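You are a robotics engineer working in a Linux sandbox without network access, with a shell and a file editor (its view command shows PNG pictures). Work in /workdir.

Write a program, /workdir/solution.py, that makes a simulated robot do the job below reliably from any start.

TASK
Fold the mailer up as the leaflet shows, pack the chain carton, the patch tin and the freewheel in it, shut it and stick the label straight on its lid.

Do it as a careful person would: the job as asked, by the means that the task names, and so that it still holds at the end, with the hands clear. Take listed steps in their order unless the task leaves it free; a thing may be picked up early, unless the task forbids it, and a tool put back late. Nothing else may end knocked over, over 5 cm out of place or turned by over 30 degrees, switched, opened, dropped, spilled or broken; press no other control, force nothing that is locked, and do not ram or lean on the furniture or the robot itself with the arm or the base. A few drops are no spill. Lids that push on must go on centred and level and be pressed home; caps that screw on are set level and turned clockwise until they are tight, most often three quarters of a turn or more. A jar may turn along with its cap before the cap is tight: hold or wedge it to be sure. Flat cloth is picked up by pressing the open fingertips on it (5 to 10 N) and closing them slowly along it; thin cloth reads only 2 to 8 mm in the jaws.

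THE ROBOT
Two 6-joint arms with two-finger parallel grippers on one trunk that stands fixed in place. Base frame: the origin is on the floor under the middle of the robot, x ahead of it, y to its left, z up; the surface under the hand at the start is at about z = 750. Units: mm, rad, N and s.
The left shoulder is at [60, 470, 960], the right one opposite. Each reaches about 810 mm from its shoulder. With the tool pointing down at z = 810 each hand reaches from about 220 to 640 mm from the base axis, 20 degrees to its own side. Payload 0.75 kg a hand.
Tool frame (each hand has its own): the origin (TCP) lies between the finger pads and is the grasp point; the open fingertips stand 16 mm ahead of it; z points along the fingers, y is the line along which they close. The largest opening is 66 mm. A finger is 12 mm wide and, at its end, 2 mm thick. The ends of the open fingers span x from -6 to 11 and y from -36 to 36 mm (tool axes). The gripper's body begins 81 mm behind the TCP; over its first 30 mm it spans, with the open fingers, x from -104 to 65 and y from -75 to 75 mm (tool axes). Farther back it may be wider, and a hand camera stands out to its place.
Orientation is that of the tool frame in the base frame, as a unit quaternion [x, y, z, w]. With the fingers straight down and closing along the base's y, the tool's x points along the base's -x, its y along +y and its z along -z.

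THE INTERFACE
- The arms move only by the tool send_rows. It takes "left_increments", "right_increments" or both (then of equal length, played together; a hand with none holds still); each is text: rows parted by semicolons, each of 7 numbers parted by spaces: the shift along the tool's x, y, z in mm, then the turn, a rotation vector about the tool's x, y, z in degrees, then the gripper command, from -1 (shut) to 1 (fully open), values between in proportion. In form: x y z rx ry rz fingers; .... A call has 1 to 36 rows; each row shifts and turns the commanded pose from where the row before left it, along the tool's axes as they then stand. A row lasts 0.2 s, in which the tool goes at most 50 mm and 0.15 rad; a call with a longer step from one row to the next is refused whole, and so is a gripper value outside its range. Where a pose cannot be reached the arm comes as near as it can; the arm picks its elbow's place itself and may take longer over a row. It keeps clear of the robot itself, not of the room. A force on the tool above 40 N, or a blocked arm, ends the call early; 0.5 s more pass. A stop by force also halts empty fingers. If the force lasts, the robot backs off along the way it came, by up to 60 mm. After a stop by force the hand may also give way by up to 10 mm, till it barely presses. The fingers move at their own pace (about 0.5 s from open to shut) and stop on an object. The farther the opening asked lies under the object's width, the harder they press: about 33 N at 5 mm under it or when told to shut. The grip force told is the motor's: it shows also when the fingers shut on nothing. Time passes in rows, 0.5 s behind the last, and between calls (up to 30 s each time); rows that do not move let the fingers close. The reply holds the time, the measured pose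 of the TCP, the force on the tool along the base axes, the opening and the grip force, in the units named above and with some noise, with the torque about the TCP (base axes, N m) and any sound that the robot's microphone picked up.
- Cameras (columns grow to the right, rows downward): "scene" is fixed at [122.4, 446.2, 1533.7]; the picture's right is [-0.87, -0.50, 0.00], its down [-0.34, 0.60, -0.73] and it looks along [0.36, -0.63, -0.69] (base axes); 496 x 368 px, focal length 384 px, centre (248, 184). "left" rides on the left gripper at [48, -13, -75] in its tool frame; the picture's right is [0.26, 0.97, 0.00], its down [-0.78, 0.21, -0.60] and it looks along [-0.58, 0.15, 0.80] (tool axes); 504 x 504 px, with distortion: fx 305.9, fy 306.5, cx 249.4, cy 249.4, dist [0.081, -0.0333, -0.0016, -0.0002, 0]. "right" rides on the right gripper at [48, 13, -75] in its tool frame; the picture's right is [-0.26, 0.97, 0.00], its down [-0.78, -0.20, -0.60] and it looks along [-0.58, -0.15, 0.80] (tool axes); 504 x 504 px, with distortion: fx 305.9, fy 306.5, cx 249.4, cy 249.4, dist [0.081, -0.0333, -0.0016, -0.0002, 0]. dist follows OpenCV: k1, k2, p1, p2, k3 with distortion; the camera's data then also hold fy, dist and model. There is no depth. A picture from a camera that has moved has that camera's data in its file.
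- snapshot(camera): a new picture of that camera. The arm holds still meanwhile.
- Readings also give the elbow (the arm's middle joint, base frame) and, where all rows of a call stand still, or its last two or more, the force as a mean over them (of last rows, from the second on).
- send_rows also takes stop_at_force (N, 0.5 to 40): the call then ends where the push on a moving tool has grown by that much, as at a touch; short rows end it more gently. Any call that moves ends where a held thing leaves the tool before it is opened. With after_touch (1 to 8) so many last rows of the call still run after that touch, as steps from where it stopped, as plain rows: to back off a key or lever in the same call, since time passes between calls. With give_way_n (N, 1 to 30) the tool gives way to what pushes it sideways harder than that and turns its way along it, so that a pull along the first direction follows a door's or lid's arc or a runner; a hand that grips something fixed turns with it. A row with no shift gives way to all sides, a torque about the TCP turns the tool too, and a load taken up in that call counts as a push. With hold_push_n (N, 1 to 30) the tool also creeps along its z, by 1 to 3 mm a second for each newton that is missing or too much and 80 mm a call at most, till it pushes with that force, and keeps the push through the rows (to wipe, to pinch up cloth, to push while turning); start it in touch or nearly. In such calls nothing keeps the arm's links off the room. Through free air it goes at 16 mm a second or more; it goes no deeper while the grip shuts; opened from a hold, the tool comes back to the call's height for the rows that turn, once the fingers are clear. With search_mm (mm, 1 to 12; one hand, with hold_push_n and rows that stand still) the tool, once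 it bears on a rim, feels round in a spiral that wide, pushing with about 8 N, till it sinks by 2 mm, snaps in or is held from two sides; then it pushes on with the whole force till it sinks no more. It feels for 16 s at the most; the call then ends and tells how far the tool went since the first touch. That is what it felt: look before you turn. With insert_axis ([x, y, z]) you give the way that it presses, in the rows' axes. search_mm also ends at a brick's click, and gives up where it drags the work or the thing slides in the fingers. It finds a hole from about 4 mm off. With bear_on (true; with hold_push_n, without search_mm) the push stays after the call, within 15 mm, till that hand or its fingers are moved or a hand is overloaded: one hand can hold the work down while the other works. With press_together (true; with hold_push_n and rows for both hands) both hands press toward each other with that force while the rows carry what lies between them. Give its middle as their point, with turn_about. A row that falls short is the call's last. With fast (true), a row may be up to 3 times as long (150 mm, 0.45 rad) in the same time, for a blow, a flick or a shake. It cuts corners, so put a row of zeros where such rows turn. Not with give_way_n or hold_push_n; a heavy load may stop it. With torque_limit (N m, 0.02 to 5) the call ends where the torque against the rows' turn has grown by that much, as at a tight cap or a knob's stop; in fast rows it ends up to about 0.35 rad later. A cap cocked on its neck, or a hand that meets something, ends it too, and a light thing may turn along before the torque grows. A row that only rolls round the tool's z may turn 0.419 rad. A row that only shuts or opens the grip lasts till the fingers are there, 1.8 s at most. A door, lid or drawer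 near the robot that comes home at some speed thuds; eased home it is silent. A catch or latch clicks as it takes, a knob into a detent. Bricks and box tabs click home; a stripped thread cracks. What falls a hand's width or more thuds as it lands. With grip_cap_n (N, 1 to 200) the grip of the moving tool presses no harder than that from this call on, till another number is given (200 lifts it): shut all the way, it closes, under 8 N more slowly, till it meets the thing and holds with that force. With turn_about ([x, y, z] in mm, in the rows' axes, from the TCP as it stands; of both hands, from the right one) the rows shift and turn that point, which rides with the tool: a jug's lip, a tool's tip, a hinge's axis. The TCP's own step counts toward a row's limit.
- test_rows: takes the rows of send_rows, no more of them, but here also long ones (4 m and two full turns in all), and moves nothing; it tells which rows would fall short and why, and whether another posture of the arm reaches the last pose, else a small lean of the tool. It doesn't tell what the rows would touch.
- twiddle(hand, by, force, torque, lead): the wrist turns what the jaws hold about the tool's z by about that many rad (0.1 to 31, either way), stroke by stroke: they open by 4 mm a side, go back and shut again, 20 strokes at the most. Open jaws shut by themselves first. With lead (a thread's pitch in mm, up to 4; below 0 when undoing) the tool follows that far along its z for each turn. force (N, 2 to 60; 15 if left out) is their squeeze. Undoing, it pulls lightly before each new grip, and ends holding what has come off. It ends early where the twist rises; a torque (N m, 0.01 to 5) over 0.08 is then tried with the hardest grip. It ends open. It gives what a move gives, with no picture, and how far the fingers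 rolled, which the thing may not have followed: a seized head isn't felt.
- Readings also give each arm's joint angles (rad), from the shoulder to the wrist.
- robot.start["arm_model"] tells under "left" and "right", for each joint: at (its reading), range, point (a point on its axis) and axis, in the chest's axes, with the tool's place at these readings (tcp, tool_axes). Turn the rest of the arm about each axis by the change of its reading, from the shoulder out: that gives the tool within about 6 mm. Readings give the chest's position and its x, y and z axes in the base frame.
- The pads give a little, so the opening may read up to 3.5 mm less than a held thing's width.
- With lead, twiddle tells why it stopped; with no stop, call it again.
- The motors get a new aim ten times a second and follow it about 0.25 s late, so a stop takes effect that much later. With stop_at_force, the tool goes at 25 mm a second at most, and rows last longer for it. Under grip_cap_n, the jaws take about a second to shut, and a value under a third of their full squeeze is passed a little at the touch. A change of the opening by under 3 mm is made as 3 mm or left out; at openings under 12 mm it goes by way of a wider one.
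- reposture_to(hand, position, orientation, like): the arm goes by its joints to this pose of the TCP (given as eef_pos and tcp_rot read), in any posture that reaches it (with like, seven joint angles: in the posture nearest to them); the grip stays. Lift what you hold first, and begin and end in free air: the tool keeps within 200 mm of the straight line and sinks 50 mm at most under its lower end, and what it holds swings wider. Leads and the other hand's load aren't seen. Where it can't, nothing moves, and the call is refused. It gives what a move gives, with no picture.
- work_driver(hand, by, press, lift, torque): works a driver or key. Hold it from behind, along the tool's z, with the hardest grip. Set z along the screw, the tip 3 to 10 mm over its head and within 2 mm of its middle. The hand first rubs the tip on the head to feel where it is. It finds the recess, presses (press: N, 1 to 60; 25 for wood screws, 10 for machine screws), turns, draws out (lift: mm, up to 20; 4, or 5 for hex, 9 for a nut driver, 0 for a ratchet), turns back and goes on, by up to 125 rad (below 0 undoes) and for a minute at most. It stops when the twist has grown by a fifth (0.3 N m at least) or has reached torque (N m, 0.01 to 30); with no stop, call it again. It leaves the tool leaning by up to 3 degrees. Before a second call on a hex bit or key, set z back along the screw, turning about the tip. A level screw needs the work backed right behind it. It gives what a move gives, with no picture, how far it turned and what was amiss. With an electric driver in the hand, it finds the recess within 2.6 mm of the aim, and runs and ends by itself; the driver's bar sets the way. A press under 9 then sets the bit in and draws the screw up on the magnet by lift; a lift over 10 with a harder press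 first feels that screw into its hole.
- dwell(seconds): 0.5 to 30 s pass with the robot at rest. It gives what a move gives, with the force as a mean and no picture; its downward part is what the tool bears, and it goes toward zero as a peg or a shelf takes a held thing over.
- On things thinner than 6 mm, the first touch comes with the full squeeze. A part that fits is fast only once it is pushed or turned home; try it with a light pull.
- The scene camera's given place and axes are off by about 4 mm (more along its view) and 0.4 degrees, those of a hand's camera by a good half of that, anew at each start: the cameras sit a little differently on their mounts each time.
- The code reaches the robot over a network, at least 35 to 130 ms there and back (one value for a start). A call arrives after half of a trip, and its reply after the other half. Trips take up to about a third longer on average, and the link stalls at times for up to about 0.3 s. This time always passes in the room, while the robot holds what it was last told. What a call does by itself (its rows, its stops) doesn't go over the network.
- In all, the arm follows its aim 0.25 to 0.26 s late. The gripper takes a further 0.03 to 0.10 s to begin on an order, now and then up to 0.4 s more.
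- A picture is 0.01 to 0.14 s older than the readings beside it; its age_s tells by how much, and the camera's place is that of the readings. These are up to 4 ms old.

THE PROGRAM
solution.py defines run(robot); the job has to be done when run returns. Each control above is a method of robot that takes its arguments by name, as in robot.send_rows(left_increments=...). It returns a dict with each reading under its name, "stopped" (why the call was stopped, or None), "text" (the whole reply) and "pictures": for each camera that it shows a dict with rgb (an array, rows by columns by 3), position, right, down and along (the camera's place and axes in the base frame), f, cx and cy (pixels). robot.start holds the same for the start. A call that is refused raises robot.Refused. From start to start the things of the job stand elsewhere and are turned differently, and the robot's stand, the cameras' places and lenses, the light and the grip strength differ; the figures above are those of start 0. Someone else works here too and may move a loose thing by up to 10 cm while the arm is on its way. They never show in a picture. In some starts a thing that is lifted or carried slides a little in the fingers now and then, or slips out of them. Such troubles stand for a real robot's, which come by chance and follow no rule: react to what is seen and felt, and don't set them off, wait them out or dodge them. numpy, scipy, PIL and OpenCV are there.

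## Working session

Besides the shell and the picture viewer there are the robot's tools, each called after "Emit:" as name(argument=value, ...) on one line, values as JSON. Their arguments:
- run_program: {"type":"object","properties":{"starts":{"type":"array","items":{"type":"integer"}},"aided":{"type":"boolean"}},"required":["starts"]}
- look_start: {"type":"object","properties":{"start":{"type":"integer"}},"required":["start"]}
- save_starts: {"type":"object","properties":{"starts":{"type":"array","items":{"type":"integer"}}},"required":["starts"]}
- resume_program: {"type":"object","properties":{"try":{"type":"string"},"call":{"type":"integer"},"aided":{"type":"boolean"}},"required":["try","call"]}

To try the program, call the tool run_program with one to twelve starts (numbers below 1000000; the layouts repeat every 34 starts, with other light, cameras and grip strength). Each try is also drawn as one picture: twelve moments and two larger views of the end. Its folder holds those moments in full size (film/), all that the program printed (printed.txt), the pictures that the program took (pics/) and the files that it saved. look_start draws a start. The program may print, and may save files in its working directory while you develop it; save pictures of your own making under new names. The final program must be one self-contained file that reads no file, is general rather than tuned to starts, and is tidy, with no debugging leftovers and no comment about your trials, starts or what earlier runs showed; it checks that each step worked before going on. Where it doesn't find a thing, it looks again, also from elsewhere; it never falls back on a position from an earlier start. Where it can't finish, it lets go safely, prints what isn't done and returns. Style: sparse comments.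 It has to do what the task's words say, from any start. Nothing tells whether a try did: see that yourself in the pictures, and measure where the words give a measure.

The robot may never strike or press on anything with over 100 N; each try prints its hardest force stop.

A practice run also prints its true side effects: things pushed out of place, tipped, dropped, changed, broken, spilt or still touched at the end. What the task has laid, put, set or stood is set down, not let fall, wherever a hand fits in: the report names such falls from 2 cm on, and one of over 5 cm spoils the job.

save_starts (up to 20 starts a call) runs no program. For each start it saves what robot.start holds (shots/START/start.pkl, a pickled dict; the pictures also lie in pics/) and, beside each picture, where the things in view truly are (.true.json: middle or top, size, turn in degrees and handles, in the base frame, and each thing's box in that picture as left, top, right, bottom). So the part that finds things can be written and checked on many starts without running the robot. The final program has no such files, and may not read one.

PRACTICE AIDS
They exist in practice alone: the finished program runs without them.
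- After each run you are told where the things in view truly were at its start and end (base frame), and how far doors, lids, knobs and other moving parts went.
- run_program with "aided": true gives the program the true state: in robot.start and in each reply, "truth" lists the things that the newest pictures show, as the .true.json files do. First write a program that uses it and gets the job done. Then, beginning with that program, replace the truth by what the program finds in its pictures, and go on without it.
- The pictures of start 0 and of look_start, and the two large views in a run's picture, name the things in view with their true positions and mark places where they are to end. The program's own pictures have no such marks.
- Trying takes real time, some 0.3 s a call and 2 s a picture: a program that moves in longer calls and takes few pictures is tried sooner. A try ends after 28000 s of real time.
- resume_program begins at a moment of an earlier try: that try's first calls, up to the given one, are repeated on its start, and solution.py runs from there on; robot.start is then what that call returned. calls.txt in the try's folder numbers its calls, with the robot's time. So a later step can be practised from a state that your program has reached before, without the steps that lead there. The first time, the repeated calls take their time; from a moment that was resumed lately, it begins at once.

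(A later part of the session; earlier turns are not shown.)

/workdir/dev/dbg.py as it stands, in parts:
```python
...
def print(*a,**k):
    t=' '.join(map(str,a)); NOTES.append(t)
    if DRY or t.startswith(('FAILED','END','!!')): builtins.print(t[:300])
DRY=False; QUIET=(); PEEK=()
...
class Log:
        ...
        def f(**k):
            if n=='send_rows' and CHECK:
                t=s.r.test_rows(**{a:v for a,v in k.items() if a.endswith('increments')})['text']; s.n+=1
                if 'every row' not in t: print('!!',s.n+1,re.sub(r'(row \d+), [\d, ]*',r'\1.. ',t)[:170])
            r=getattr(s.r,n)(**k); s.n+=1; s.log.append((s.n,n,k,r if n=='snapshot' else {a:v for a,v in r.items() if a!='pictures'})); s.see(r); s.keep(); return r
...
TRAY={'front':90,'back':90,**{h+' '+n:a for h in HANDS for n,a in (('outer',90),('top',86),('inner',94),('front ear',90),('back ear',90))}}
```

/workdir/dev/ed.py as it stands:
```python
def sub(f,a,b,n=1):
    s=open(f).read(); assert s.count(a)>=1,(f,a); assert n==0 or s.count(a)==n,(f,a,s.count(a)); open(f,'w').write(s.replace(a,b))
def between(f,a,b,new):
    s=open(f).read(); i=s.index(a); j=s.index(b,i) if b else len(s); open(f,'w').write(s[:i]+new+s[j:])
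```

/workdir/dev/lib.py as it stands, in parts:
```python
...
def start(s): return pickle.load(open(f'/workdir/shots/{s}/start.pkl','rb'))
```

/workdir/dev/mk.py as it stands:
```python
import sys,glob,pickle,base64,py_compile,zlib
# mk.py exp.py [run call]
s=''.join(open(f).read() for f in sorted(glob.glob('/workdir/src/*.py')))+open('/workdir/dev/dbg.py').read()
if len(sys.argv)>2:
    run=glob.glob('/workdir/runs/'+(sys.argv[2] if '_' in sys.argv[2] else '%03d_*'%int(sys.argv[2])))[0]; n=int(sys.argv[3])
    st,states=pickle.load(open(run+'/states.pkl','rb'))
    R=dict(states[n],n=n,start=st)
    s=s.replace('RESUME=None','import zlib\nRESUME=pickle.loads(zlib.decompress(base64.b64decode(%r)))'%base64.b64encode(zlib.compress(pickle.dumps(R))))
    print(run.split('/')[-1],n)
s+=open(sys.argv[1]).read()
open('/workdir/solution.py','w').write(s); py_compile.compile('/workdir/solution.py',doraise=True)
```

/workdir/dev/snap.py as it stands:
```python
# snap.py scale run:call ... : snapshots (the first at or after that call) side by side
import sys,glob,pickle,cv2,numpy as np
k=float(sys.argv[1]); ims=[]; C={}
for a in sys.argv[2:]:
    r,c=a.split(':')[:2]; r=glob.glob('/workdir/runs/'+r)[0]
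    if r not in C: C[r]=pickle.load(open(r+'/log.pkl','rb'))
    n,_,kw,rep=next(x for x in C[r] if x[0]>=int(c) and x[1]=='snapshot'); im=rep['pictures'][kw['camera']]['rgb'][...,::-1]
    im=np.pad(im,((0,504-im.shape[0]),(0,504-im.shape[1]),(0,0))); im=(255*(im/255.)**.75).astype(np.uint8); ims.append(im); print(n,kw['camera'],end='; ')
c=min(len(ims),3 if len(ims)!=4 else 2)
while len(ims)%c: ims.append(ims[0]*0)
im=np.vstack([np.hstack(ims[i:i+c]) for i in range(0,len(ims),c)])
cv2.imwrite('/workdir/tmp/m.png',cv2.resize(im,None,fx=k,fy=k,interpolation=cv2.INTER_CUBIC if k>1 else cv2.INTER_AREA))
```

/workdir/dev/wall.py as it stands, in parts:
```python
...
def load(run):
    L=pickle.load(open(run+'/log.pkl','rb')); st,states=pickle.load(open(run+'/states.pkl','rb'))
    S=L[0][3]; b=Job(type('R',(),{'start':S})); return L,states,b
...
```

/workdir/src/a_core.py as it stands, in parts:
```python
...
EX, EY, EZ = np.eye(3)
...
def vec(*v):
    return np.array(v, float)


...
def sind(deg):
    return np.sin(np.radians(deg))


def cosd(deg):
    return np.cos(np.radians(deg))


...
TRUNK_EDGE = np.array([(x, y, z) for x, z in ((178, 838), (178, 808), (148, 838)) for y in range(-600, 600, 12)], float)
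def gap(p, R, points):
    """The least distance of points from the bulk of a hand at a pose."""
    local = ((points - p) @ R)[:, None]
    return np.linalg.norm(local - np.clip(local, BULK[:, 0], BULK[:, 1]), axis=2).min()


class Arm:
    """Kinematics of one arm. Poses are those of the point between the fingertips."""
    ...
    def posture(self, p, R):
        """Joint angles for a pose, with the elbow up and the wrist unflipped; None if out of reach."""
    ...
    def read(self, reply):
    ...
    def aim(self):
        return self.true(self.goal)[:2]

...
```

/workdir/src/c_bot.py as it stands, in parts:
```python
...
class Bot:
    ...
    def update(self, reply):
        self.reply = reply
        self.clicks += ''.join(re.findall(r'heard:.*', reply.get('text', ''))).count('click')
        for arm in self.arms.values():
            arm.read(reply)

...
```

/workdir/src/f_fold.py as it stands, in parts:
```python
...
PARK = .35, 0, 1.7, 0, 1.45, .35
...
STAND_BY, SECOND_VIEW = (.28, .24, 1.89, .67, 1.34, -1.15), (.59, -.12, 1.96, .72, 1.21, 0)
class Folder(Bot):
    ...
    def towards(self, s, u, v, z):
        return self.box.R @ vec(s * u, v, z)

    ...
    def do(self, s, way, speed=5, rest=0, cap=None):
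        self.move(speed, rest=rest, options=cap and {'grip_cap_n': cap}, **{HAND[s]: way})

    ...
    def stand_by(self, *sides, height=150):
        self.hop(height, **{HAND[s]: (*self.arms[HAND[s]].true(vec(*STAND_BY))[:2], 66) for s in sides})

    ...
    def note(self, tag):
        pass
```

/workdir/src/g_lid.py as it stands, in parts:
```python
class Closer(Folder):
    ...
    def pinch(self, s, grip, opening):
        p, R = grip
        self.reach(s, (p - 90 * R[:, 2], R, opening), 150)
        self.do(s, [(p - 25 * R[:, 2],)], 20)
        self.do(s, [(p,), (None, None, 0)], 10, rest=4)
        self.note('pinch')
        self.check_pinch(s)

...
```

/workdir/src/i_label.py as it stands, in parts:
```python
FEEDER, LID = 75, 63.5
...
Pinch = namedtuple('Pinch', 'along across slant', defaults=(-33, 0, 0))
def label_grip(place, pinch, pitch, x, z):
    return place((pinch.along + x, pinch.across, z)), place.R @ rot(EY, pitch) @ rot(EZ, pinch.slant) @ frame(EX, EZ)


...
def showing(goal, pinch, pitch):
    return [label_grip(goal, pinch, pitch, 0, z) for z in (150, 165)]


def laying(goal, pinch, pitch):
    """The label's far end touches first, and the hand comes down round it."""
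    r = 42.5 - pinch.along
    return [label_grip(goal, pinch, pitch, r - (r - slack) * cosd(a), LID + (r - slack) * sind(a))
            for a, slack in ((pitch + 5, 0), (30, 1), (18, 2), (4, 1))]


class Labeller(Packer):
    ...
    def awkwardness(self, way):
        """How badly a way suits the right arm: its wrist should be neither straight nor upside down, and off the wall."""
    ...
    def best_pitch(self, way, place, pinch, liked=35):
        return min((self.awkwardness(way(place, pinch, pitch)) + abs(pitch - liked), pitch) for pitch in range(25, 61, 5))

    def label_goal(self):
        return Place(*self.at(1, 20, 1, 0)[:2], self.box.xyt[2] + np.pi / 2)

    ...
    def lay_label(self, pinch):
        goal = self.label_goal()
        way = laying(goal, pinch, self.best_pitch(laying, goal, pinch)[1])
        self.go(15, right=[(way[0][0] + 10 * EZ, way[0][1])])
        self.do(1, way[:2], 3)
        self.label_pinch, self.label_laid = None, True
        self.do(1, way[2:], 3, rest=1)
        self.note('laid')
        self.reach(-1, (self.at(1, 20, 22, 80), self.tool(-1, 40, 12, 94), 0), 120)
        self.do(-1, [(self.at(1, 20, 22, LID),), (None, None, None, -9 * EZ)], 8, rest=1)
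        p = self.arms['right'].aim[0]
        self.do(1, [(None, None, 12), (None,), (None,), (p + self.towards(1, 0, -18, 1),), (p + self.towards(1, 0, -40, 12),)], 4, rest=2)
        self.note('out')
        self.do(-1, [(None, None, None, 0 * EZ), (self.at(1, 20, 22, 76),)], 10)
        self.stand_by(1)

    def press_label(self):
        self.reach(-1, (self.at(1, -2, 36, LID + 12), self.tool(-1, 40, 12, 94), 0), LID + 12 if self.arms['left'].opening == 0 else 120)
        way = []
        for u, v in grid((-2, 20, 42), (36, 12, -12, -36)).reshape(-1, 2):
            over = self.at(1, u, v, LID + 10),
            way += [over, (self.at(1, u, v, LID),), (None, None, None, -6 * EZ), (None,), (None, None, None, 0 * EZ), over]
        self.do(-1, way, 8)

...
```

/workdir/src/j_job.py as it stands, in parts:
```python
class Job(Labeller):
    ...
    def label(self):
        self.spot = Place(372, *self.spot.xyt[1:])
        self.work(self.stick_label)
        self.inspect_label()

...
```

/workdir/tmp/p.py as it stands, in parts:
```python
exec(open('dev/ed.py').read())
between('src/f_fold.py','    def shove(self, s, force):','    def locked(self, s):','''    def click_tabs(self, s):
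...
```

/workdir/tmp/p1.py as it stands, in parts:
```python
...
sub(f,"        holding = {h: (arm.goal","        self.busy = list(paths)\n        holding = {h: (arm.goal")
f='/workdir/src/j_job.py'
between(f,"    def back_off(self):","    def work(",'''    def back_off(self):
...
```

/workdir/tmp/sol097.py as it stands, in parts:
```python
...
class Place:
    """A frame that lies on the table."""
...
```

```bash
cd /workdir; cat dev/lib.py; cat > dev/gapl.py <<'E'
import sys,glob,pickle
exec(open('/workdir/dev/lib.py').read())
np.set_printoptions(suppress=True,precision=1,linewidth=200)
for a in sys.argv[1:]:
    r,c0,c1=a.split(':'); run='/workdir/runs/'+r; L=pickle.load(open(run+'/log.pkl','rb')); st,S=pickle.load(open(run+'/states.pkl','rb'))
    arm=Arm('right',st)
    for n,name,k,rep in L:
        if int(c0)<=n<=int(c1) and 'right_increments' in k:
            vars(arm).update(S[n]['arms']['right']); arm.read(rep)
            p,R=arm.pose; pa,Ra=arm.aim
            print(r,n,k['right_increments'].count(';')+1,p,'aim',pa,'z',Ra[:,2]*100,'x',Ra[:,0]*100,'gap %.0f %.0f'%(gap(p,R,TRUNK_EDGE),gap(pa,Ra,TRUNK_EDGE)),'q',arm.q.round(2),rep['right_force'],[l[:200] for l in rep['text'].split('\n') if not l.startswith(('left','right','chest','clock'))])
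E
python dev/gapl.py 110_start125:538:546 110_start126:455:461 107_start117:448:456 107_start118:457:464 110_start123:482:488 110_start122:494:500
```

```text
import pickle,glob,sys
src=''.join(open(f).read() for f in sorted(glob.glob('/workdir/src/*.py')))
exec(compile(src,'src','exec'))
np.set_printoptions(suppress=True, precision=2, linewidth=220)
def start(s): return pickle.load(open(f'/workdir/shots/{s}/start.pkl','rb'))
110_start125 538 4 [346.1 -34.5 871.9] aim [346.  -35.2 872.5] z [ 81.8  -3.9 -57.4] x [ 4.8 99.9  0. ] gap 47 48 q [ 1.3  0.6  1.6 -1.2  1.1 -2.7] [-1.8, -8.9, 2.8] []
110_start125 539 9 [340.2 -34.6 850.4] aim [339.3 -34.8 851.1] z [ 81.8  -3.9 -57.4] x [ 4.8 99.9  0. ] gap 28 28 q [ 1.4  0.6  1.6 -1.2  1.1 -2.6] [0.4, 2.0, 3.0] []
110_start125 540 14 [333.1 -35.2 824.1] aim [329.4 -34.4 818.7] z [ 81.8  -3.9 -57.4] x [ 4.8 99.9 -0. ] gap 18 17 q [ 1.4  0.7  1.7 -1.2  1.1 -2.5] [-0.6, 0.7, 8.2] []
110_start125 543 17 [316.3 -44.9 825.1] aim [289.4 -32.5 830.7] z [ 81.8  -3.9 -57.4] x [ 4.8 99.9 -0. ] gap 4 0 q [ 1.4  0.7  1.7 -1.2  1.1 -2.5] [23.5, 15.0, -17.4] []
110_start125 545 33 [317.9 -47.1 831.5] aim [317.9 -47.1 831.5] z [ 83.  -9. -55.] x [10.6 99.4 -0.4] gap 3 3 q [ 1.4  0.7  1.7 -1.2  1.2 -2.5] [0.3, -0.3, 1.0] ['stops so far: 1, the hardest at 40 N', "stopped in row 4 (right hand): the force on the tool passed its limit at 40 N (the readings are from after the stop) (hand on the robot's body); the commanded pose is now the measured one"]
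110_start125 546 8 [267.9 -44.6 848.1] aim [317.9 -47.1 831.5] z [ 83.  -9. -55.] x [10.6 99.4 -0.4] gap 0 3 q [ 1.5  0.6  1.7 -1.1  1.3 -2.5] [0.9, 1.0, -4.1] ['stops so far: 1, the hardest at 40 N']
110_start126 455 4 [347.8 -48.2 868.6] aim [346.6 -49.8 866.8] z [ 70.5 -56.9 -42.4] x [ 50.4  82.2 -26.5] gap 42 41 q [ 1.4  1.   1.  -1.   1.7 -2.8] [-2.6, -13.6, 2.6] []
110_start126 456 7 [343.5 -48.2 851.8] aim [343.9 -49.7 850.7] z [ 70.5 -56.9 -42.4] x [ 50.4  82.2 -26.5] gap 33 33 q [ 1.4  1.   1.  -1.   1.7 -2.8] [1.0, 1.3, 2.7] []
110_start126 457 13 [337.6 -47.9 822.9] aim [334.2 -49.1 818.7] z [ 70.5 -56.9 -42.4] x [ 50.4  82.2 -26.5] gap 27 23 q [ 1.4  1.1  1.  -1.   1.7 -2.7] [-2.0, -16.1, 7.8] []
110_start126 460 17 [315.3 -46.6 821.9] aim [294.2 -47.  830.7] z [ 70.5 -56.9 -42.4] x [ 50.4  82.2 -26.5] gap 6 0 q [ 1.4  1.1  1.  -1.   1.7 -2.7] [4.6, 13.2, -4.9] []
110_start126 461 7 [314.9 -46.5 822. ] aim [314.9 -46.5 822. ] z [ 70.5 -56.9 -42.3] x [ 50.8  82.1 -25.9] gap 6 6 q [ 1.4  1.1  1.  -1.   1.7 -2.7] [2.8, 12.9, -5.7] []
107_start117 448 4 [351.5 -56.3 872.2] aim [351.4 -54.1 873.4] z [ 81.8  -4.7 -57.3] x [ 6.5 99.8  1. ] gap 50 52 q [ 1.3  0.5  1.7 -1.2  1.  -2.6] [-2.1, -6.6, 2.0] []
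107_start117 449 9 [345.4 -53.1 850.8] aim [344.6 -53.6 851.8] z [ 81.8  -4.7 -57.3] x [ 6.5 99.8  1. ] gap 32 32 q [ 1.3  0.6  1.7 -1.2  1.  -2.6] [-0.5, 0.5, 3.8] []
107_start117 450 14 [338.7 -51.  826. ] aim [334.5 -52.8 818.8] z [ 81.8  -4.7 -57.3] x [ 6.5 99.8  1. ] gap 22 21 q [ 1.4  0.6  1.7 -1.2  1.  -2.5] [-1.0, -5.4, 11.2] []
107_start117 453 17 [310.5 -50.  825.8] aim [294.6 -49.6 830.8] z [ 81.8  -4.7 -57.4] x [ 6.5 99.8  1. ] gap 0 0 q [ 1.4  0.6  1.8 -1.2  1.  -2.5] [3.5, 10.3, -6.8] []
107_start117 454 5 [310.4 -50.3 825.9] aim [310.4 -50.3 825.9] z [ 82.   -4.9 -57. ] x [ 7.1 99.7  1.6] gap 0 0 q [ 1.4  0.6  1.8 -1.2  1.  -2.5] [4.1, 9.9, -7.4] []
107_start117 455 8 [310.1 -51.6 826.6] aim [310.4 -50.3 825.9] z [ 82.   -4.9 -57. ] x [ 7.1 99.7  1.6] gap 0 0 q [ 1.4  0.6  1.8 -1.2  1.  -2.5] [6.3, 9.4, -7.3] []
107_start118 457 4 [352.  -45.2 871.7] aim [349.8 -44.7 871.6] z [ 79.9 -21.8 -56.1] x [ 18.3  97.6 -11.9] gap 51 50 q [ 1.3  0.7  1.5 -1.   1.3 -2.8] [-4.0, -9.4, 2.3] []
107_start118 458 9 [343.8 -45.9 849.2] aim [343.2 -44.6 850.4] z [ 79.9 -21.8 -56.1] x [ 18.3  97.6 -11.9] gap 30 31 q [ 1.3  0.7  1.5 -1.   1.3 -2.8] [0.6, 2.2, 2.2] []
107_start118 459 13 [338.5 -45.  824.4] aim [333.5 -44.5 818.7] z [ 79.9 -21.8 -56.1] x [ 18.3  97.6 -11.9] gap 21 20 q [ 1.3  0.8  1.5 -1.   1.2 -2.7] [-0.2, -5.3, 10.1] []
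107_start118 462 17 [311.4 -51.1 826.5] aim [293.5 -44.  830.7] z [ 79.9 -21.8 -56.1] x [ 18.3  97.6 -11.9] gap 0 0 q [ 1.4  0.7  1.6 -1.   1.3 -2.6] [16.7, 14.7, -13.2] []
107_start118 464 32 [ 347.7 -258.3  905.5] aim [ 346.6 -257.6  906.8] z [-37.1  48.8 -79. ] x [-46.1 -83.5 -30. ] gap 201 201 q [ 0.3  0.2  1.9  0.7  1.3 -1.1] [9.9, 2.6, -1.9] []
110_start123 482 4 [361.4 -53.7 873.8] aim [359.6 -54.4 872.5] z [ 81.9   1.7 -57.3] x [ -1.4 100.    1. ] gap 59 58 q [ 1.3  0.5  1.8 -1.3  1.  -2.6] [-3.6, -8.1, 2.1] []
110_start123 483 9 [352.9 -53.5 850.6] aim [352.8 -54.4 851.1] z [ 81.9   1.7 -57.3] x [ -1.4 100.    1. ] gap 39 40 q [ 1.3  0.6  1.8 -1.3  0.9 -2.5] [0.3, 0.9, 2.6] []
110_start123 484 14 [344.1 -53.7 823.3] aim [342.9 -54.4 818.7] z [ 81.9   1.7 -57.3] x [ -1.4 100.    1. ] gap 28 29 q [ 1.3  0.6  1.8 -1.4  0.9 -2.4] [0.8, 0.3, 6.9] []
110_start123 487 17 [310.6 -59.1 828.7] aim [302.9 -54.4 830.7] z [ 81.9   1.7 -57.4] x [ -1.4 100.    1. ] gap 0 0 q [ 1.4  0.6  1.8 -1.3  1.  -2.4] [11.0, 10.6, -9.3] []
110_start122 494 4 [363.6 -54.6 875.1] aim [363.2 -56.3 873.1] z [ 79.8  22.2 -56.1] x [-18.7  97.5  11.9] gap 61 60 q [ 1.2  0.4  2.  -1.5  0.8 -2.5] [-3.4, -7.0, 3.2] []
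110_start122 495 9 [357.3 -56.3 852.4] aim [356.3 -56.4 851.6] z [ 79.8  22.2 -56.1] x [-18.7  97.5  11.9] gap 44 42 q [ 1.2  0.5  2.  -1.6  0.8 -2.4] [0.9, 1.3, 3.8] []
110_start122 496 14 [349.5 -56.8 824.3] aim [346.3 -56.6 818.8] z [ 79.8  22.2 -56.1] x [-18.7  97.5  11.9] gap 32 31 q [ 1.2  0.5  2.  -1.7  0.8 -2.2] [-0.9, -1.7, 9.6] []
110_start122 499 17 [308.3 -58.3 831.6] aim [306.3 -57.3 830.8] z [ 79.8  22.2 -56.1] x [-18.7  97.5  11.9] gap 0 0 q [ 1.4  0.5  2.  -1.6  0.8 -2.3] [2.7, 7.3, -6.6] []
```

```bash
cd /workdir; cat > tmp/t.py <<'E'
exec(open('/workdir/dev/lib.py').read())
for x0 in (365,375,385,395):
  for slant in (-30,0,30):
    goal=Place(x0+1,-50,0); o='%d %d '%(x0,slant)
    for pitch in (35,40,45):
        p,R=laying(goal,Pinch(slant=slant),pitch)[-1]
        o+=' | p%d '%pitch+' '.join('%3.0f'%gap(p+vec(*d),R,TRUNK_EDGE) for d in ((0,0,0),(-18,0,1),(-24,0,14),(-24,0,40),(-24,0,80),(-40,0,12)))
    print(o)
E
python tmp/t.py; cat dev/e52.py; cat dev/dry.py
```

```text
365 -30  | p35  24  10   0  17  50   0 | p40  21   4   5  25  56   0 | p45  23   9  14  32  63   1
365 0  | p35  22   7   0  17  52   0 | p40  18   1   5  25  62   0 | p45  22   9  14  34  72   3
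365 30  | p35  25  13   2  17  50   0 | p40  23   8   5  25  56   0 | p45  25   9  14  32  62   1
375 -30  | p35  32  18   6  23  55   0 | p40  30  13  11  31  62   0 | p45  33  16  21  39  68   8
375 0  | p35  30  15   3  23  56   0 | p40  28  10  11  31  65   0 | p45  31  16  21  39  75   8
375 30  | p35  34  19  10  23  55   0 | p40  33  16  12  31  62   0 | p45  34  18  21  39  68   8
385 -30  | p35  42  26  16  28  61   2 | p40  40  22  19  38  68   6 | p45  43  25  28  46  75  15
385 0  | p35  39  23  13  28  61   0 | p40  38  20  18  38  69   6 | p45  41  24  28  46  79  15
385 30  | p35  43  27  18  28  61   6 | p40  42  25  20  38  68   6 | p45  44  27  28  46  75  15
395 -30  | p35  51  35  25  35  67  10 | p40  50  32  28  44  75  13 | p45  52  35  35  53  82  22
395 0  | p35  49  32  23  34  67   7 | p40  48  30  26  44  75  12 | p45  51  33  35  53  84  22
395 30  | p35  53  36  28  36  67  14 | p40  52  34  29  44  75  14 | p45  54  37  36  53  82  22
@guarded
def run(b,robot,V):
    b.box=DRY; b.arms['left'].goal=vec(*PARK); b.arms['right'].goal=vec(*PARK)
    def t(f,*a):
        try: f(*a)
        except Failed as e:
            import traceback; print('FAILED',f.__name__,a,e,[f.name for f in traceback.extract_tb(e.__traceback__)][2:4])
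            for h,arm in b.arms.items(): arm.goal=vec(*STAND_BY); arm.opening=66; arm.push=0*EZ
    t(b.fold_back_ear,1)
    t(b.fold_back_ear,-1)
    t(b.raise_front)
    t(b.overfold_front)
    t(b.fold_front_ear,-1)
    t(b.fold_front_ear,1)
    t(b.lift_side,1)
    t(b.roll_right_side)
    t(b.lift_side,-1)
    t(b.roll_left_side)
    t(b.bend_lid_back)
    t(b.shut)
# kinematic dry run of solution.py: reach, slab, table and hand-hand clearance
import sys,io,contextlib,traceback
g={}; exec(open('/workdir/dev/geo.py').read(),g)
s={'__name__':'sol'}; exec(compile(open('/workdir/solution.py').read(),'/workdir/solution.py','exec'),s); np=s['np']
seen={}; RP=[]
def play(self,paths,options=None):
    where=[f.lineno for f in traceback.extract_stack() if f.filename.endswith('solution.py') and f.name not in ('move','go','swing','hop','do','reach','sense','stand_by','check')][-1]
    stack=[f.name for f in traceback.extract_stack()]; where=(where,[f.lineno for f in traceback.extract_stack() if f.name=='run'][-1])
    for i in range(max(map(len,paths.values()))):
        for h,p in paths.items():
            a=self.arms[h]; q,a.opening,a.push=p[min(i,len(p)-1)]; a.goal=a.q=q.copy(); a.width=max(a.opening,2.6)
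        o=g['clear'](getattr(self,'box',None) or g['Place'](2000,0,0),self.folds,**{h:(*a.pose,a.opening) for h,a in self.arms.items()})
        for k,d in o.items():
            if (k[1]=='table' or k[1] in g['PANELS']) and ((k[0][2]=='f' and (k[1]=='table' or 'reach' not in stack or k[0][0] not in [h[0] for h in paths] or i<9)) or d>(1 if k[0][2]=='f' else 6)): continue
            if ':' in k[1] and d>12: continue
            seen.setdefault(where,{})[k]=min(d,seen.get(where,{}).get(k,99))
        RP.append((where,*self.arms['right'].pose,self.arms['right'].opening))
    return None
s['Bot'].play=play; s['DRY']=s['Place'](float(sys.argv[2]),float(sys.argv[3]),np.radians(float(sys.argv[4]) if len(sys.argv)>4 else -90)) if len(sys.argv)>3 else True; s['Log'].save=lambda self:None
S=g['start'](int(sys.argv[1]) if len(sys.argv)>1 else 19)
import json,glob
for f in glob.glob('/workdir/shots/%d/pics/*scene.true.json'%(int(sys.argv[1]) if len(sys.argv)>1 else 19)):
    t=json.load(open(f)); TR=t if isinstance(t,list) else [v for v in t.values() if isinstance(v,list)][0]
if not s['RESUME']: S['truth']=TR
class Fake:
    start=dict(S); Refused=Exception
    def __getattr__(self,n): return lambda **k: dict(S)
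if s['RESUME']: Fake.start={'pictures':{}}; s['RESUME']['start']['pictures']=S['pictures']
s['Bot'].update=lambda self,r:None
buf=io.StringIO()
try:
  with contextlib.redirect_stdout(buf): s['run'](Fake())
except Exception as e: print('EXC',repr(e),traceback.extract_tb(e.__traceback__)[-1][1:3])
for l in buf.getvalue().split('\n'):
    if 'FAILED' in l or 'DRY' in l: print(l)
L=open('/workdir/solution.py').read().split('\n')
done=set()
for w,o in seen.items():
  key=g['fmt'](dict(sorted(o.items(),key=lambda x:x[1])[:3]))
  if key not in done: done.add(key); print('DRY',L[w[1]-1].strip()[:44],'|',L[w[0]-1].strip()[:34],'->',g['fmt'](dict(sorted(o.items(),key=lambda x:x[1])[:3])))

import pickle; pickle.dump([(L[w[1]-1].strip()[4:]+' '+L[w[0]-1].strip()[5:30],*r) for w,*r in RP],open('/workdir/tmp/rp.pkl','wb'))
```

```bash
cd /workdir; python - <<'E'
exec(open('dev/ed.py').read())
sub('src/i_label.py','''    """The label's far end touches first, and the hand comes down round it."""
    r = 42.5 - pinch.along
    return [label_grip(goal, pinch, pitch, r - (r - slack) * cosd(a), LID + (r - slack) * sind(a))
            for a, slack in ((pitch + 5, 0), (30, 1), (18, 2), (4, 1))]
''','''    """The label's far end touches first, and the hand comes down round it. The last two poses draw the fingers out."""
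    r = 42.5 - pinch.along
    way = [(r - (r - slack) * cosd(a), (r - slack) * sind(a)) for a, slack in ((pitch + 5, 0), (30, 1), (18, 2), (4, 1))]
    return [label_grip(goal, pinch, pitch, x, LID + z) for x, z in way + [(-21, 6), (-24, 36)]]
''')
sub('src/i_label.py',"self.do(1, way[2:], 3, rest=1)\n        self.note('laid')","self.do(1, way[2:4], 3, rest=1)\n        self.note('laid')")
sub('src/i_label.py',"""        p = self.arms['right'].aim[0]
        self.do(1, [(None, None, 12), (None,), (None,), (p + self.towards(1, 0, -18, 1),), (p + self.towards(1, 0, -40, 12),)], 4, rest=2)
""","""        self.do(1, [(None, None, 12), (None,), (None,), way[4], (None,), (None,), way[5]], 4)
""")
sub('src/j_job.py',"Place(372,","Place(392,")
E
cat > dev/e62.py <<'E'
@guarded
def run(b,robot,V):
    b.box=DRY; b.arms['left'].goal=vec(*PARK); b.arms['right'].goal=vec(*PARK); b.wall=-650
    b.folds.update(TRAY); b.folds.update({'lid':90,'flap':90,'left wing':89,'right wing':89}); b.rolled={1:True,-1:True}
    def t(f,*a):
        try: f(*a)
        except Failed as e:
            import traceback; print('FAILED',f.__name__,a,e,[f.name for f in traceback.extract_tb(e.__traceback__)][2:4])
            for h,arm in b.arms.items(): arm.goal=vec(*STAND_BY); arm.opening=66; arm.push=0*EZ
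    for sl in (-40,-20,0,20,40):
        p=Pinch(slant=sl); print('DRY',sl,b.best_pitch(showing,b.label_goal(),p,30),b.best_pitch(laying,b.label_goal(),p))
    p=Pinch()
    t(b.reach,1,(*showing(b.label_goal(),p,30)[0],0),160)
    t(b.lay_label,p)
    t(b.press_label)
    b.stand_by(-1)
    for s in (-1,1): t(b.hold,s, 70, -5, (35, 5, -130), LID + 2, 8)
E
python dev/mk.py dev/e62.py; for a in "382 -45 -90" "405 -45 -95" "405 15 -85" "382 15 -90"; do echo == $a; python dev/dry.py 19 $a; done
```

```text
== 382 -45 -90
DRY -40 (np.float64(15.920228927917108), 25) (np.float64(16.20779347976839), 30)
DRY -20 (np.float64(0.7543826033626466), 30) (np.float64(1.4957556369748382), 35)
DRY 0 (np.float64(0.0), 30) (np.float64(0.0), 35)
DRY 20 (np.float64(0.0), 30) (np.float64(0.0), 35)
DRY 40 (np.float64(39.1783498327448), 30) (np.float64(54.88807376083873), 35)
== 405 -45 -95
DRY -40 (np.float64(25.24191228242822), 25) (np.float64(22.418830082881982), 25)
DRY -20 (np.float64(4.844593348207749), 30) (np.float64(5.0), 30)
DRY 0 (np.float64(0.0), 30) (np.float64(0.0), 35)
DRY 20 (np.float64(0.0), 30) (np.float64(0.0), 35)
DRY 40 (np.float64(24.222624094790657), 30) (np.float64(39.815833643901485), 35)
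FAILED press_label () the left hand cannot reach [438. -83. 824.] [ 0.8  1.2  0.3  0.7  1.3 -1.1] ['do', 'do']
== 405 15 -85
DRY -40 (inf, 25) (inf, 25)
DRY -20 (np.float64(13.439440531483022), 25) (np.float64(10.0), 25)
DRY 0 (np.float64(0.0), 30) (np.float64(0.0), 35)
DRY 20 (np.float64(0.0), 30) (np.float64(0.0), 35)
DRY 40 (np.float64(52.0980654612262), 30) (np.float64(66.61013685944452), 30)
== 382 15 -90
DRY -40 (inf, 25) (inf, 25)
DRY -20 (np.float64(13.16965636076743), 25) (np.float64(16.31707794081505), 35)
DRY 0 (np.float64(0.0), 30) (np.float64(0.0), 35)
DRY 20 (np.float64(0.0), 30) (np.float64(0.0), 35)
DRY 40 (np.float64(18.99840997634472), 30) (np.float64(33.72044391561477), 35)
```

```bash
cd /workdir; python - <<'E'
exec(open('dev/ed.py').read())
sub('src/j_job.py',"Place(392, *self.spot.xyt[1:])","Place(388, -14, -np.pi / 2)")
E
python dev/mk.py dev/e62.py; for a in "378 -34 -96" "401 -34 -96" "401 -34 -84" "401 6 -84" "378 6 -84" "401 6 -96"; do echo == $a; python dev/dry.py 19 $a | sed 's/np.float64//g' | tr '\n' ' ' | sed -E 's/([0-9]\.[0-9])[0-9]+/\1/g'; echo; done; grep -h " grip (" runs/110*/notes.txt runs/107*/notes.txt | cut -c1-100
```

```text
== 378 -34 -96
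DRY -40 ((26.1), 25) (inf, 25) DRY -20 ((3.4), 30) ((3.3), 35) DRY 0 ((0.0), 30) ((0.0), 35) DRY 20 ((0.0), 30) ((0.0), 35) DRY 40 ((7.5), 30) ((23.0), 35) DRY t(b.lay_label,p) | self.do(1, [(None, None, 12), (Non -> r:rail|slab 3 
== 401 -34 -96
DRY -40 ((31.9), 40) (inf, 25) DRY -20 ((5.0), 25) ((5.0), 30) DRY 0 ((0.0), 30) ((0.0), 35) DRY 20 ((0.0), 30) ((0.0), 35) DRY 40 ((14.7), 30) ((30.0), 35) FAILED press_label () the left hand cannot reach [432. -80. 824.] [ 0.8  1.2  0.5  0.7  1.2 -1.1] ['do', 'do'] 
== 401 -34 -84
DRY -40 ((18.9), 25) ((15.7), 25) DRY -20 ((4.7), 30) ((5.0), 30) DRY 0 ((0.0), 30) ((0.0), 35) DRY 20 ((0.0), 30) ((0.0), 35) DRY 40 ((50.9), 60) ((46.8), 60) 
== 401 6 -84
DRY -40 ((22.9), 40) (inf, 25) DRY -20 ((9.9), 25) ((9.9), 30) DRY 0 ((0.0), 30) ((0.0), 35) DRY 20 ((0.0), 30) ((0.0), 35) DRY 40 ((54.8), 60) ((68.4), 60) 
== 378 6 -84
DRY -40 ((20.0), 50) (inf, 25) DRY -20 ((7.0), 25) ((12.2), 35) DRY 0 ((0.0), 30) ((0.0), 35) DRY 20 ((0.0), 30) ((0.0), 35) DRY 40 ((50.0), 30) ((64.7), 30) 
== 401 6 -96
DRY -40 (inf, 25) (inf, 25) DRY -20 ((17.1), 25) ((12.9), 25) DRY 0 ((0.0), 30) ((0.0), 35) DRY 20 ((0.0), 30) ((0.0), 35) DRY 40 ((1.1), 30) ((14.8), 35) DRY t(b.reach,1,(*showing(b.label_goal(),p,30)[0 | try: f(*a) -> l:f-|r:cam 8 
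481 grip (np.float64(0.0), Pinch(along=-33, across=0, slant=10), 35) r [376.5  63.3 318.5] e[-0.9  0
469 grip (np.float64(3.3333333333333335), Pinch(along=-33, across=0, slant=0), 35) r [383.4  62.1 31
518 grip (np.float64(37.46266061297855), Pinch(along=-33, across=0, slant=-30), 40) r [378.8  68.2 3
525 grip (np.float64(13.93967315772446), Pinch(along=-33, across=0, slant=0), 35) r [398.   97.7 317
442 grip (np.float64(28.333333333333336), Pinch(along=-33, across=0, slant=-30), 35) r [392.5  88.8 
519 grip (np.float64(3.3333333333333335), Pinch(along=-33, across=0, slant=20), 35) r [384.2  56.4 3
503 grip (np.float64(0.0), Pinch(along=-33, across=0, slant=10), 35) r [379.8  58.5 312.5] e[-1.6  2
482 grip (np.float64(11.376332107275651), Pinch(along=-33, across=0, slant=-10), 35) r [378.2  68.4 
484 grip (np.float64(27.599061211035895), Pinch(along=-33, across=0, slant=-30), 35) r [384.1  49.1 
464 grip (np.float64(38.8314610919687), Pinch(along=-33, across=0, slant=-30), 40) r [388.9  79.2 31
485 grip (np.float64(60.62695510471636), Pinch(along=-33, across=0, slant=-10), 60) r [377.5  64.4 3
459 grip (np.float64(54.62247996969102), Pinch(along=-33, across=0, slant=-10), 55) r [374.5  64.2 3
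467 grip (np.float64(77.98496876885864), Pinch(along=-33, across=0, slant=-20), 60) r [377.1  48.5 3
435 grip (np.float64(3.3333333333333335), Pinch(along=-33, across=0, slant=0), 35) r [384.6 101.5 30
444 grip (np.float64(28.86483208256222), Pinch(along=-33, across=0, slant=-10), 50) r [393.7  87.2 3
504 grip (np.float64(inf), Pinch(along=-33, across=0, slant=-50), 35) r [382.6  94.3 319.2] e[ 1.3 -
514 grip (np.float64(inf), Pinch(along=-33, across=0, slant=-50), 35) r [381.8  97.1 319.3] e[ 0.8  
524 grip (np.float64(inf), Pinch(along=-33, across=0, slant=-50), 35) r [383.6  95.  320.5] e[ 2.7  
534 grip (np.float64(inf), Pinch(along=-33, across=0, slant=-50), 35) r [382.1  92.9 319. ] e[ 0.6 -
```

```bash
cd /workdir; sed -i 's/self.at(1, -2, 36, LID + 12), self.tool(-1, 40, 12, 94)/self.at(1, -2, 36, LID + 12), self.tool(-1, 46, 12, 94)/; s/self.at(1, 20, 22, 80), self.tool(-1, 40, 12, 94)/self.at(1, 20, 22, 80), self.tool(-1, 46, 12, 94)/' src/i_label.py; sed -i 's/Place(388, -14,/Place(388, -18,/' src/j_job.py
cat > tmp/t.py <<'E'
exec(open('/workdir/dev/lib.py').read())
class R_: start=start(19)
b=Job(R_()); b.wall=-650; arm=b.arms['right']; print(arm.limits[5])
for x,y,yaw in ((378,-34,-96),(388,-18,-90),(401,2,-96)):
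  b.box=Place(x,y,np.radians(yaw))
  for sl in (-40,-35,-30):
    print(x,y,yaw,sl,[round(b.awkwardness(laying(b.label_goal(),Pinch(slant=sl),p)),0) for p in range(25,61,5)])
    if sl==-35:
      for p,R in laying(b.label_goal(),Pinch(slant=sl),35)[::2]: print('    ',arm.posture(p,R),round(gap(p,R,TRUNK_EDGE)))
E
python tmp/t.py | sed 's/np.float64//g'; python dev/mk.py dev/e62.py; for a in "378 -38 -96" "401 -38 -96" "401 -38 -84" "401 2 -84" ; do echo == $a; python dev/dry.py 19 $a | grep -v "np.float\|inf"; done
```

```text
[-3.05  3.05]
378 -34 -96 -40 [inf, inf, inf, inf, inf, inf, inf, inf]
378 -34 -96 -35 [inf, (12.0), (20.0), inf, inf, inf, inf, inf]
     [ 1.28  1.06  0.81 -0.92  1.85 -3.  ] 61
     [ 1.3   1.1   0.83 -0.9   1.83 -2.94] 44
     [ 1.34  1.11  0.86 -0.87  1.84 -2.87] 21
378 -34 -96 -30 [inf, (5.0), (13.0), (22.0), inf, inf, inf, inf]
388 -18 -90 -40 [inf, inf, inf, inf, inf, inf, inf, inf]
388 -18 -90 -35 [(8.0), (16.0), inf, inf, inf, inf, inf, inf]
     None 67
     [ 1.3   1.09  0.85 -0.95  1.75 -2.99] 50
     [ 1.34  1.09  0.91 -0.92  1.75 -2.92] 26
388 -18 -90 -30 [(1.0), (10.0), (19.0), inf, inf, inf, inf, (21.0)]
401 2 -96 -40 [inf, inf, inf, inf, inf, inf, inf, inf]
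401 2 -96 -35 [inf, inf, inf, inf, inf, inf, inf, inf]
     None 82
     None 66
     None 42
401 2 -96 -30 [inf, inf, inf, inf, inf, inf, inf, inf]
== 378 -38 -96
DRY t(b.lay_label,p) | self.do(1, [(None, None, 12), (Non -> r:rail|slab 3
== 401 -38 -96
DRY t(b.press_label) | self.do(-1, way, 8) -> l:rail|back -50
== 401 -38 -84
== 401 2 -84
DRY t(b.press_label) | self.do(-1, way, 8) -> l:cam|left top -26
```

```bash
cd /workdir; sed -i 's/self.tool(-1, 46, 12, 94)/self.tool(-1, 40, 12, 94)/' src/i_label.py; sed -i 's/Place(388, -18,/Place(386, -12,/' src/j_job.py
python dev/mk.py dev/e62.py; for a in "376 -32 -96" "399 -32 -96" "399 -30 -94" "395 -32 -96" "399 -32 -84" "399 8 -84" "376 8 -84"; do echo == $a; python dev/dry.py 19 $a | grep -v "np.float\|inf"; done; for r in 110_start124 110_start127 110_start131 110_start154; do echo $r; grep -B3 -A4 "no longer" runs/$r/notes.txt | sed -E 's/  +/ /g; s/(FW|LBE|LFE|RBE|RFE|BW|LIW|LLW|LOW|LWT|RIW|RLW|RWT|ROW)[0-9]+ ?//g' | cut -c1-140; done
```

```text
== 376 -32 -96
== 399 -32 -96
== 399 -30 -94
== 395 -32 -96
== 399 -32 -84
== 399 8 -84
== 376 8 -84
DRY t(b.lay_label,p) | self.do(1, [(None, None, 12), (Non -> r:rail|slab 5
110_start124
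382 == t1039 v2 s0.23 err [-0.2 -1.4 -0.3] | [343 -26 751 y-89 t0] 
384 close 1.06 [ 0.5 2.9 -360. ] l [-257.1 227.7 71.8] e[ 0.8 -0.1 1.2] F[0 2 2] w66 [343 -26 751 y-89 t0] L-29 
386 close 0.92 [ -9.6 -1.7 -360. ] l [-238.9 231.7 32.5] e[0.5 0.4 0.5] F[ -5 -12 3] w66 [343 -26 751 y-89 t0] L-29 
!! 386 pack ('chain carton',): the chain carton is no longer where it was
393 == t1054 v2 s0.23 err [ 0.3 -1.9 -0.5] | [343 -26 751 y-89 t0] 
395 inside patch tin 1.26 [-32.3 3.7 0. ] l [-48. -6.5 152.4] e[-0.3 -0.8 2. ] F[1 1 3] w66 [343 -26 751 y-89 t0] L-29 
395 inside freewheel 1.92 [39.7 -1.4 0. ] l [-48. -6.5 152.4] e[-0.3 -0.8 2. ] F[1 1 3] w66 [343 -26 751 y-89 t0] L-29 
395 inside chain carton 0.00 [-60. -60. 0.] l [-48. -6.5 152.4] e[-0.3 -0.8 2. ] F[1 1 3] w66 [343 -26 751 y-89 t0] L-29 
403 survey {'chain': (577, 215, 99)}
405 close 1.07 [ 0.9 4.4 -360. ] l [-257.1 225.3 70.5] e[ 0.7 -0.6 -0.1] F[1 2 4] w66 [343 -26 751 y-89 t0] L-29 
407 close 0.90 [ -9.6 -1.7 -360. ] l [-240.7 229.9 31.9] e[-0. -0.1 -0.1] F[ -5 -12 2] w66 [343 -26 751 y-89 t0] L-29 
!! 407 pack ('chain carton',): the chain carton is no longer where it was
414 == t1099 v2 s0.22 err [ 0.3 -1.9 -0.5] | [343 -26 751 y-89 t0] 
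416 inside patch tin 1.30 [-32.3 3.7 0. ] l [-46.8 -6. 150.6] e[ 0.9 -0.3 0.2] F[0 1 4] w66 [343 -26 751 y-89 t0] L-29 
416 inside freewheel 1.91 [39.7 -1.4 0. ] l [-46.8 -6. 150.6] e[ 0.9 -0.3 0.2] F[0 1 4] w66 [343 -26 751 y-89 t0] L-29 
416 inside chain carton 0.00 [-60. -60. 0.] l [-46.8 -6. 150.6] e[ 0.9 -0.3 0.2] F[0 1 4] w66 [343 -26 751 y-89 t0] L-29 
110_start127
404 == t1114 v2 s0.25 err [-0.1 -1.9 0.1] LT-8 | [359 -26 751 y-91 t0] 
406 close 1.06 [ -7.2 -6.7 -357. ] l [-222.6 187. 71. ] e[ 1.8 -2.1 0.4] F[1 2 3] w66 [359 -26 751 y-91 t0] L-30 
408 close 0.95 [ 6.2 6.8 -363. ] l [-202.2 198.5 32.8] e[0.7 0.5 0.8] F[ -6 -10 3] w66 [359 -26 751 y-91 t0] L-30 
!! 408 pack ('chain carton',): the chain carton is no longer where it was
415 == t1130 v2 s0.24 err [ 0.4 -1.4 0.1] LT-8 | [359 -26 751 y-91 t0] 
417 inside patch tin 1.72 [-33. 7.4 0. ] l [-47.7 -9.5 143.2] e[-0.2 -2.6 -7.2] F[0 1 4] w66 [359 -26 751 y-91 t0] L-30 
417 inside freewheel 1.93 [42.7 -2.3 0. ] l [-47.7 -9.5 143.2] e[-0.2 -2.6 -7.2] F[0 1 4] w66 [359 -26 751 y-91 t0] L-30 
417 inside chain carton 0.00 [-60. -60. 0.] l [-47.7 -9.5 143.2] e[-0.2 -2.6 -7.2] F[0 1 4] w66 [359 -26 751 y-91 t0] L-30 
110_start131
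369 == t1006 v2 s0.27 err [ 0. -1. 0.1] | [343 -25 751 y-90 t0] 
371 close 1.22 [ -0.3 -1. -360. ] l [-209.9 180.8 72.9] e[ 1.1 -0.6 2.4] F[1 3 4] w66 [343 -25 751 y-90 t0] L-29 
373 close 0.00 [ 11. 41. -310.] l [-199.2 162.5 30.9] e[-0. 0.1 -1.1] F[ 8 17 -3] w66 [343 -25 751 y-90 t0] L-29 
!! 373 pack ('chain carton',): the chain carton is no longer where it was
380 == t1024 v2 s0.26 err [ 0. -1.5 -0.2] | [343 -25 751 y-90 t0] 
382 inside patch tin 1.61 [-31.6 5.3 0. ] l [-48.9 -7.1 143.9] e[-2.2 -0.7 -6.9] F[0 0 4] w66 [343 -25 751 y-90 t0] L-29 
382 inside freewheel 1.96 [39. 2.3 0. ] l [-48.9 -7.1 143.9] e[-2.2 -0.7 -6.9] F[0 0 4] w66 [343 -25 751 y-90 t0] L-29 
382 inside chain carton 0.00 [-60. -60. 0.] l [-48.9 -7.1 143.9] e[-2.2 -0.7 -6.9] F[0 0 4] w66 [343 -25 751 y-90 t0] L-29 
110_start154
41 down 0 l [-480.4 195.4 0.6] e[-1.9 -1.8 -1.4] F[-1 -5 8] w39 [361 -159 751 y-96 t0] 
44 close 1.09 [ -2.2 1.3 -360. ] l [-277.1 93. 68.5] e[-0.7 -2.2 -2.1] F[0 1 4] w66 [361 -159 751 y-96 t0] 
46 close 0.94 [ -8.7 -4.5 -359. ] l [-259.3 104.5 31.6] e[-0.3 0.2 -0.4] F[ -7 -10 2] w66 [361 -159 751 y-96 t0] 
!! 46 lay_out (): the chain carton is no longer where it was
63 survey {'patch': (602, 301, 0), 'freew': (298, 277, 0), 'chain': (491, 89, 116)}
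63 room 664 398 -638 spot [348. -25. 750.] l [-470.6 -72.2 323.7] e[-0. 2. 4.] F[ 2 11 2] w66 [361 -159 751 y-96 t0] 
65 close 1.07 [ -1.8 0.5 -360. ] l [-277. 98.7 72. ] e[-0.1 1.6 1.4] F[1 4 4] w66 [361 -159 751 y-96 t0] 
67 close 0.99 [ -0.7 0.2 -360. ] l [-259.5 105.6 31.9] e[-0.7 -1. -0.1] F[ -7 -11 2] w66 [361 -159 751 y-96 t0] 
```

```bash
cd /workdir; python dev/snap.py 1.0 110_start124:384 110_start124:386 110_start127:406 110_start127:408 110_start131:373 110_start154:46; cat dev/wall.py
```

```text
384 left; 386 left; 406 left; 408 left; 373 left; 46 left; import sys,glob,json,pickle,time,numpy as np
src=open('/workdir/dev/plan.py').read().split('TRAY=')[0]; exec(src)
def load(run):
    L=pickle.load(open(run+'/log.pkl','rb')); st,states=pickle.load(open(run+'/states.pkl','rb'))
    S=L[0][3]; b=Job(type('R',(),{'start':S})); return L,states,b
def view(L,states,b,n):
    _,a,k,r=next(x for x in L if x[0]==n); h=k['camera']
    vars(b.arms[h]).update({k:v for k,v in states[n]['arms'][h].items()}); return View(r['pictures'][h],b.arms[h])
if __name__=='__main__':
    ims=[]
    for run in sys.argv[1:]:
        L,states,b=load('/workdir/runs/'+run); v=view(L,states,b,21)
        xs,ys=np.arange(220,600,3),np.arange(-400,-900,-3)
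        w,bl=table_colours([v],xs,ys); wood=((np.abs(w)<.17)&(bl>-.4)).any(0)
        P=Place(0,0,0).flat(grid(xs,ys),0); im=np.dstack([np.nan_to_num(v.flatten(v.pic['rgb'][...,c],P)) for c in (2,1,0)])
        im=np.hstack([im,np.dstack([wood*255]*3),np.dstack([np.nan_to_num(np.clip(w[0]*300+128,0,255))]*3)])
        ims.append(np.hstack([v.pic['rgb'][...,::-1],cv2.resize(im.astype(np.uint8),(1000,504))]))
    cv2.imwrite('/workdir/tmp/m.png',cv2.resize(np.vstack(ims),None,fx=.7,fy=.7,interpolation=cv2.INTER_AREA))
```

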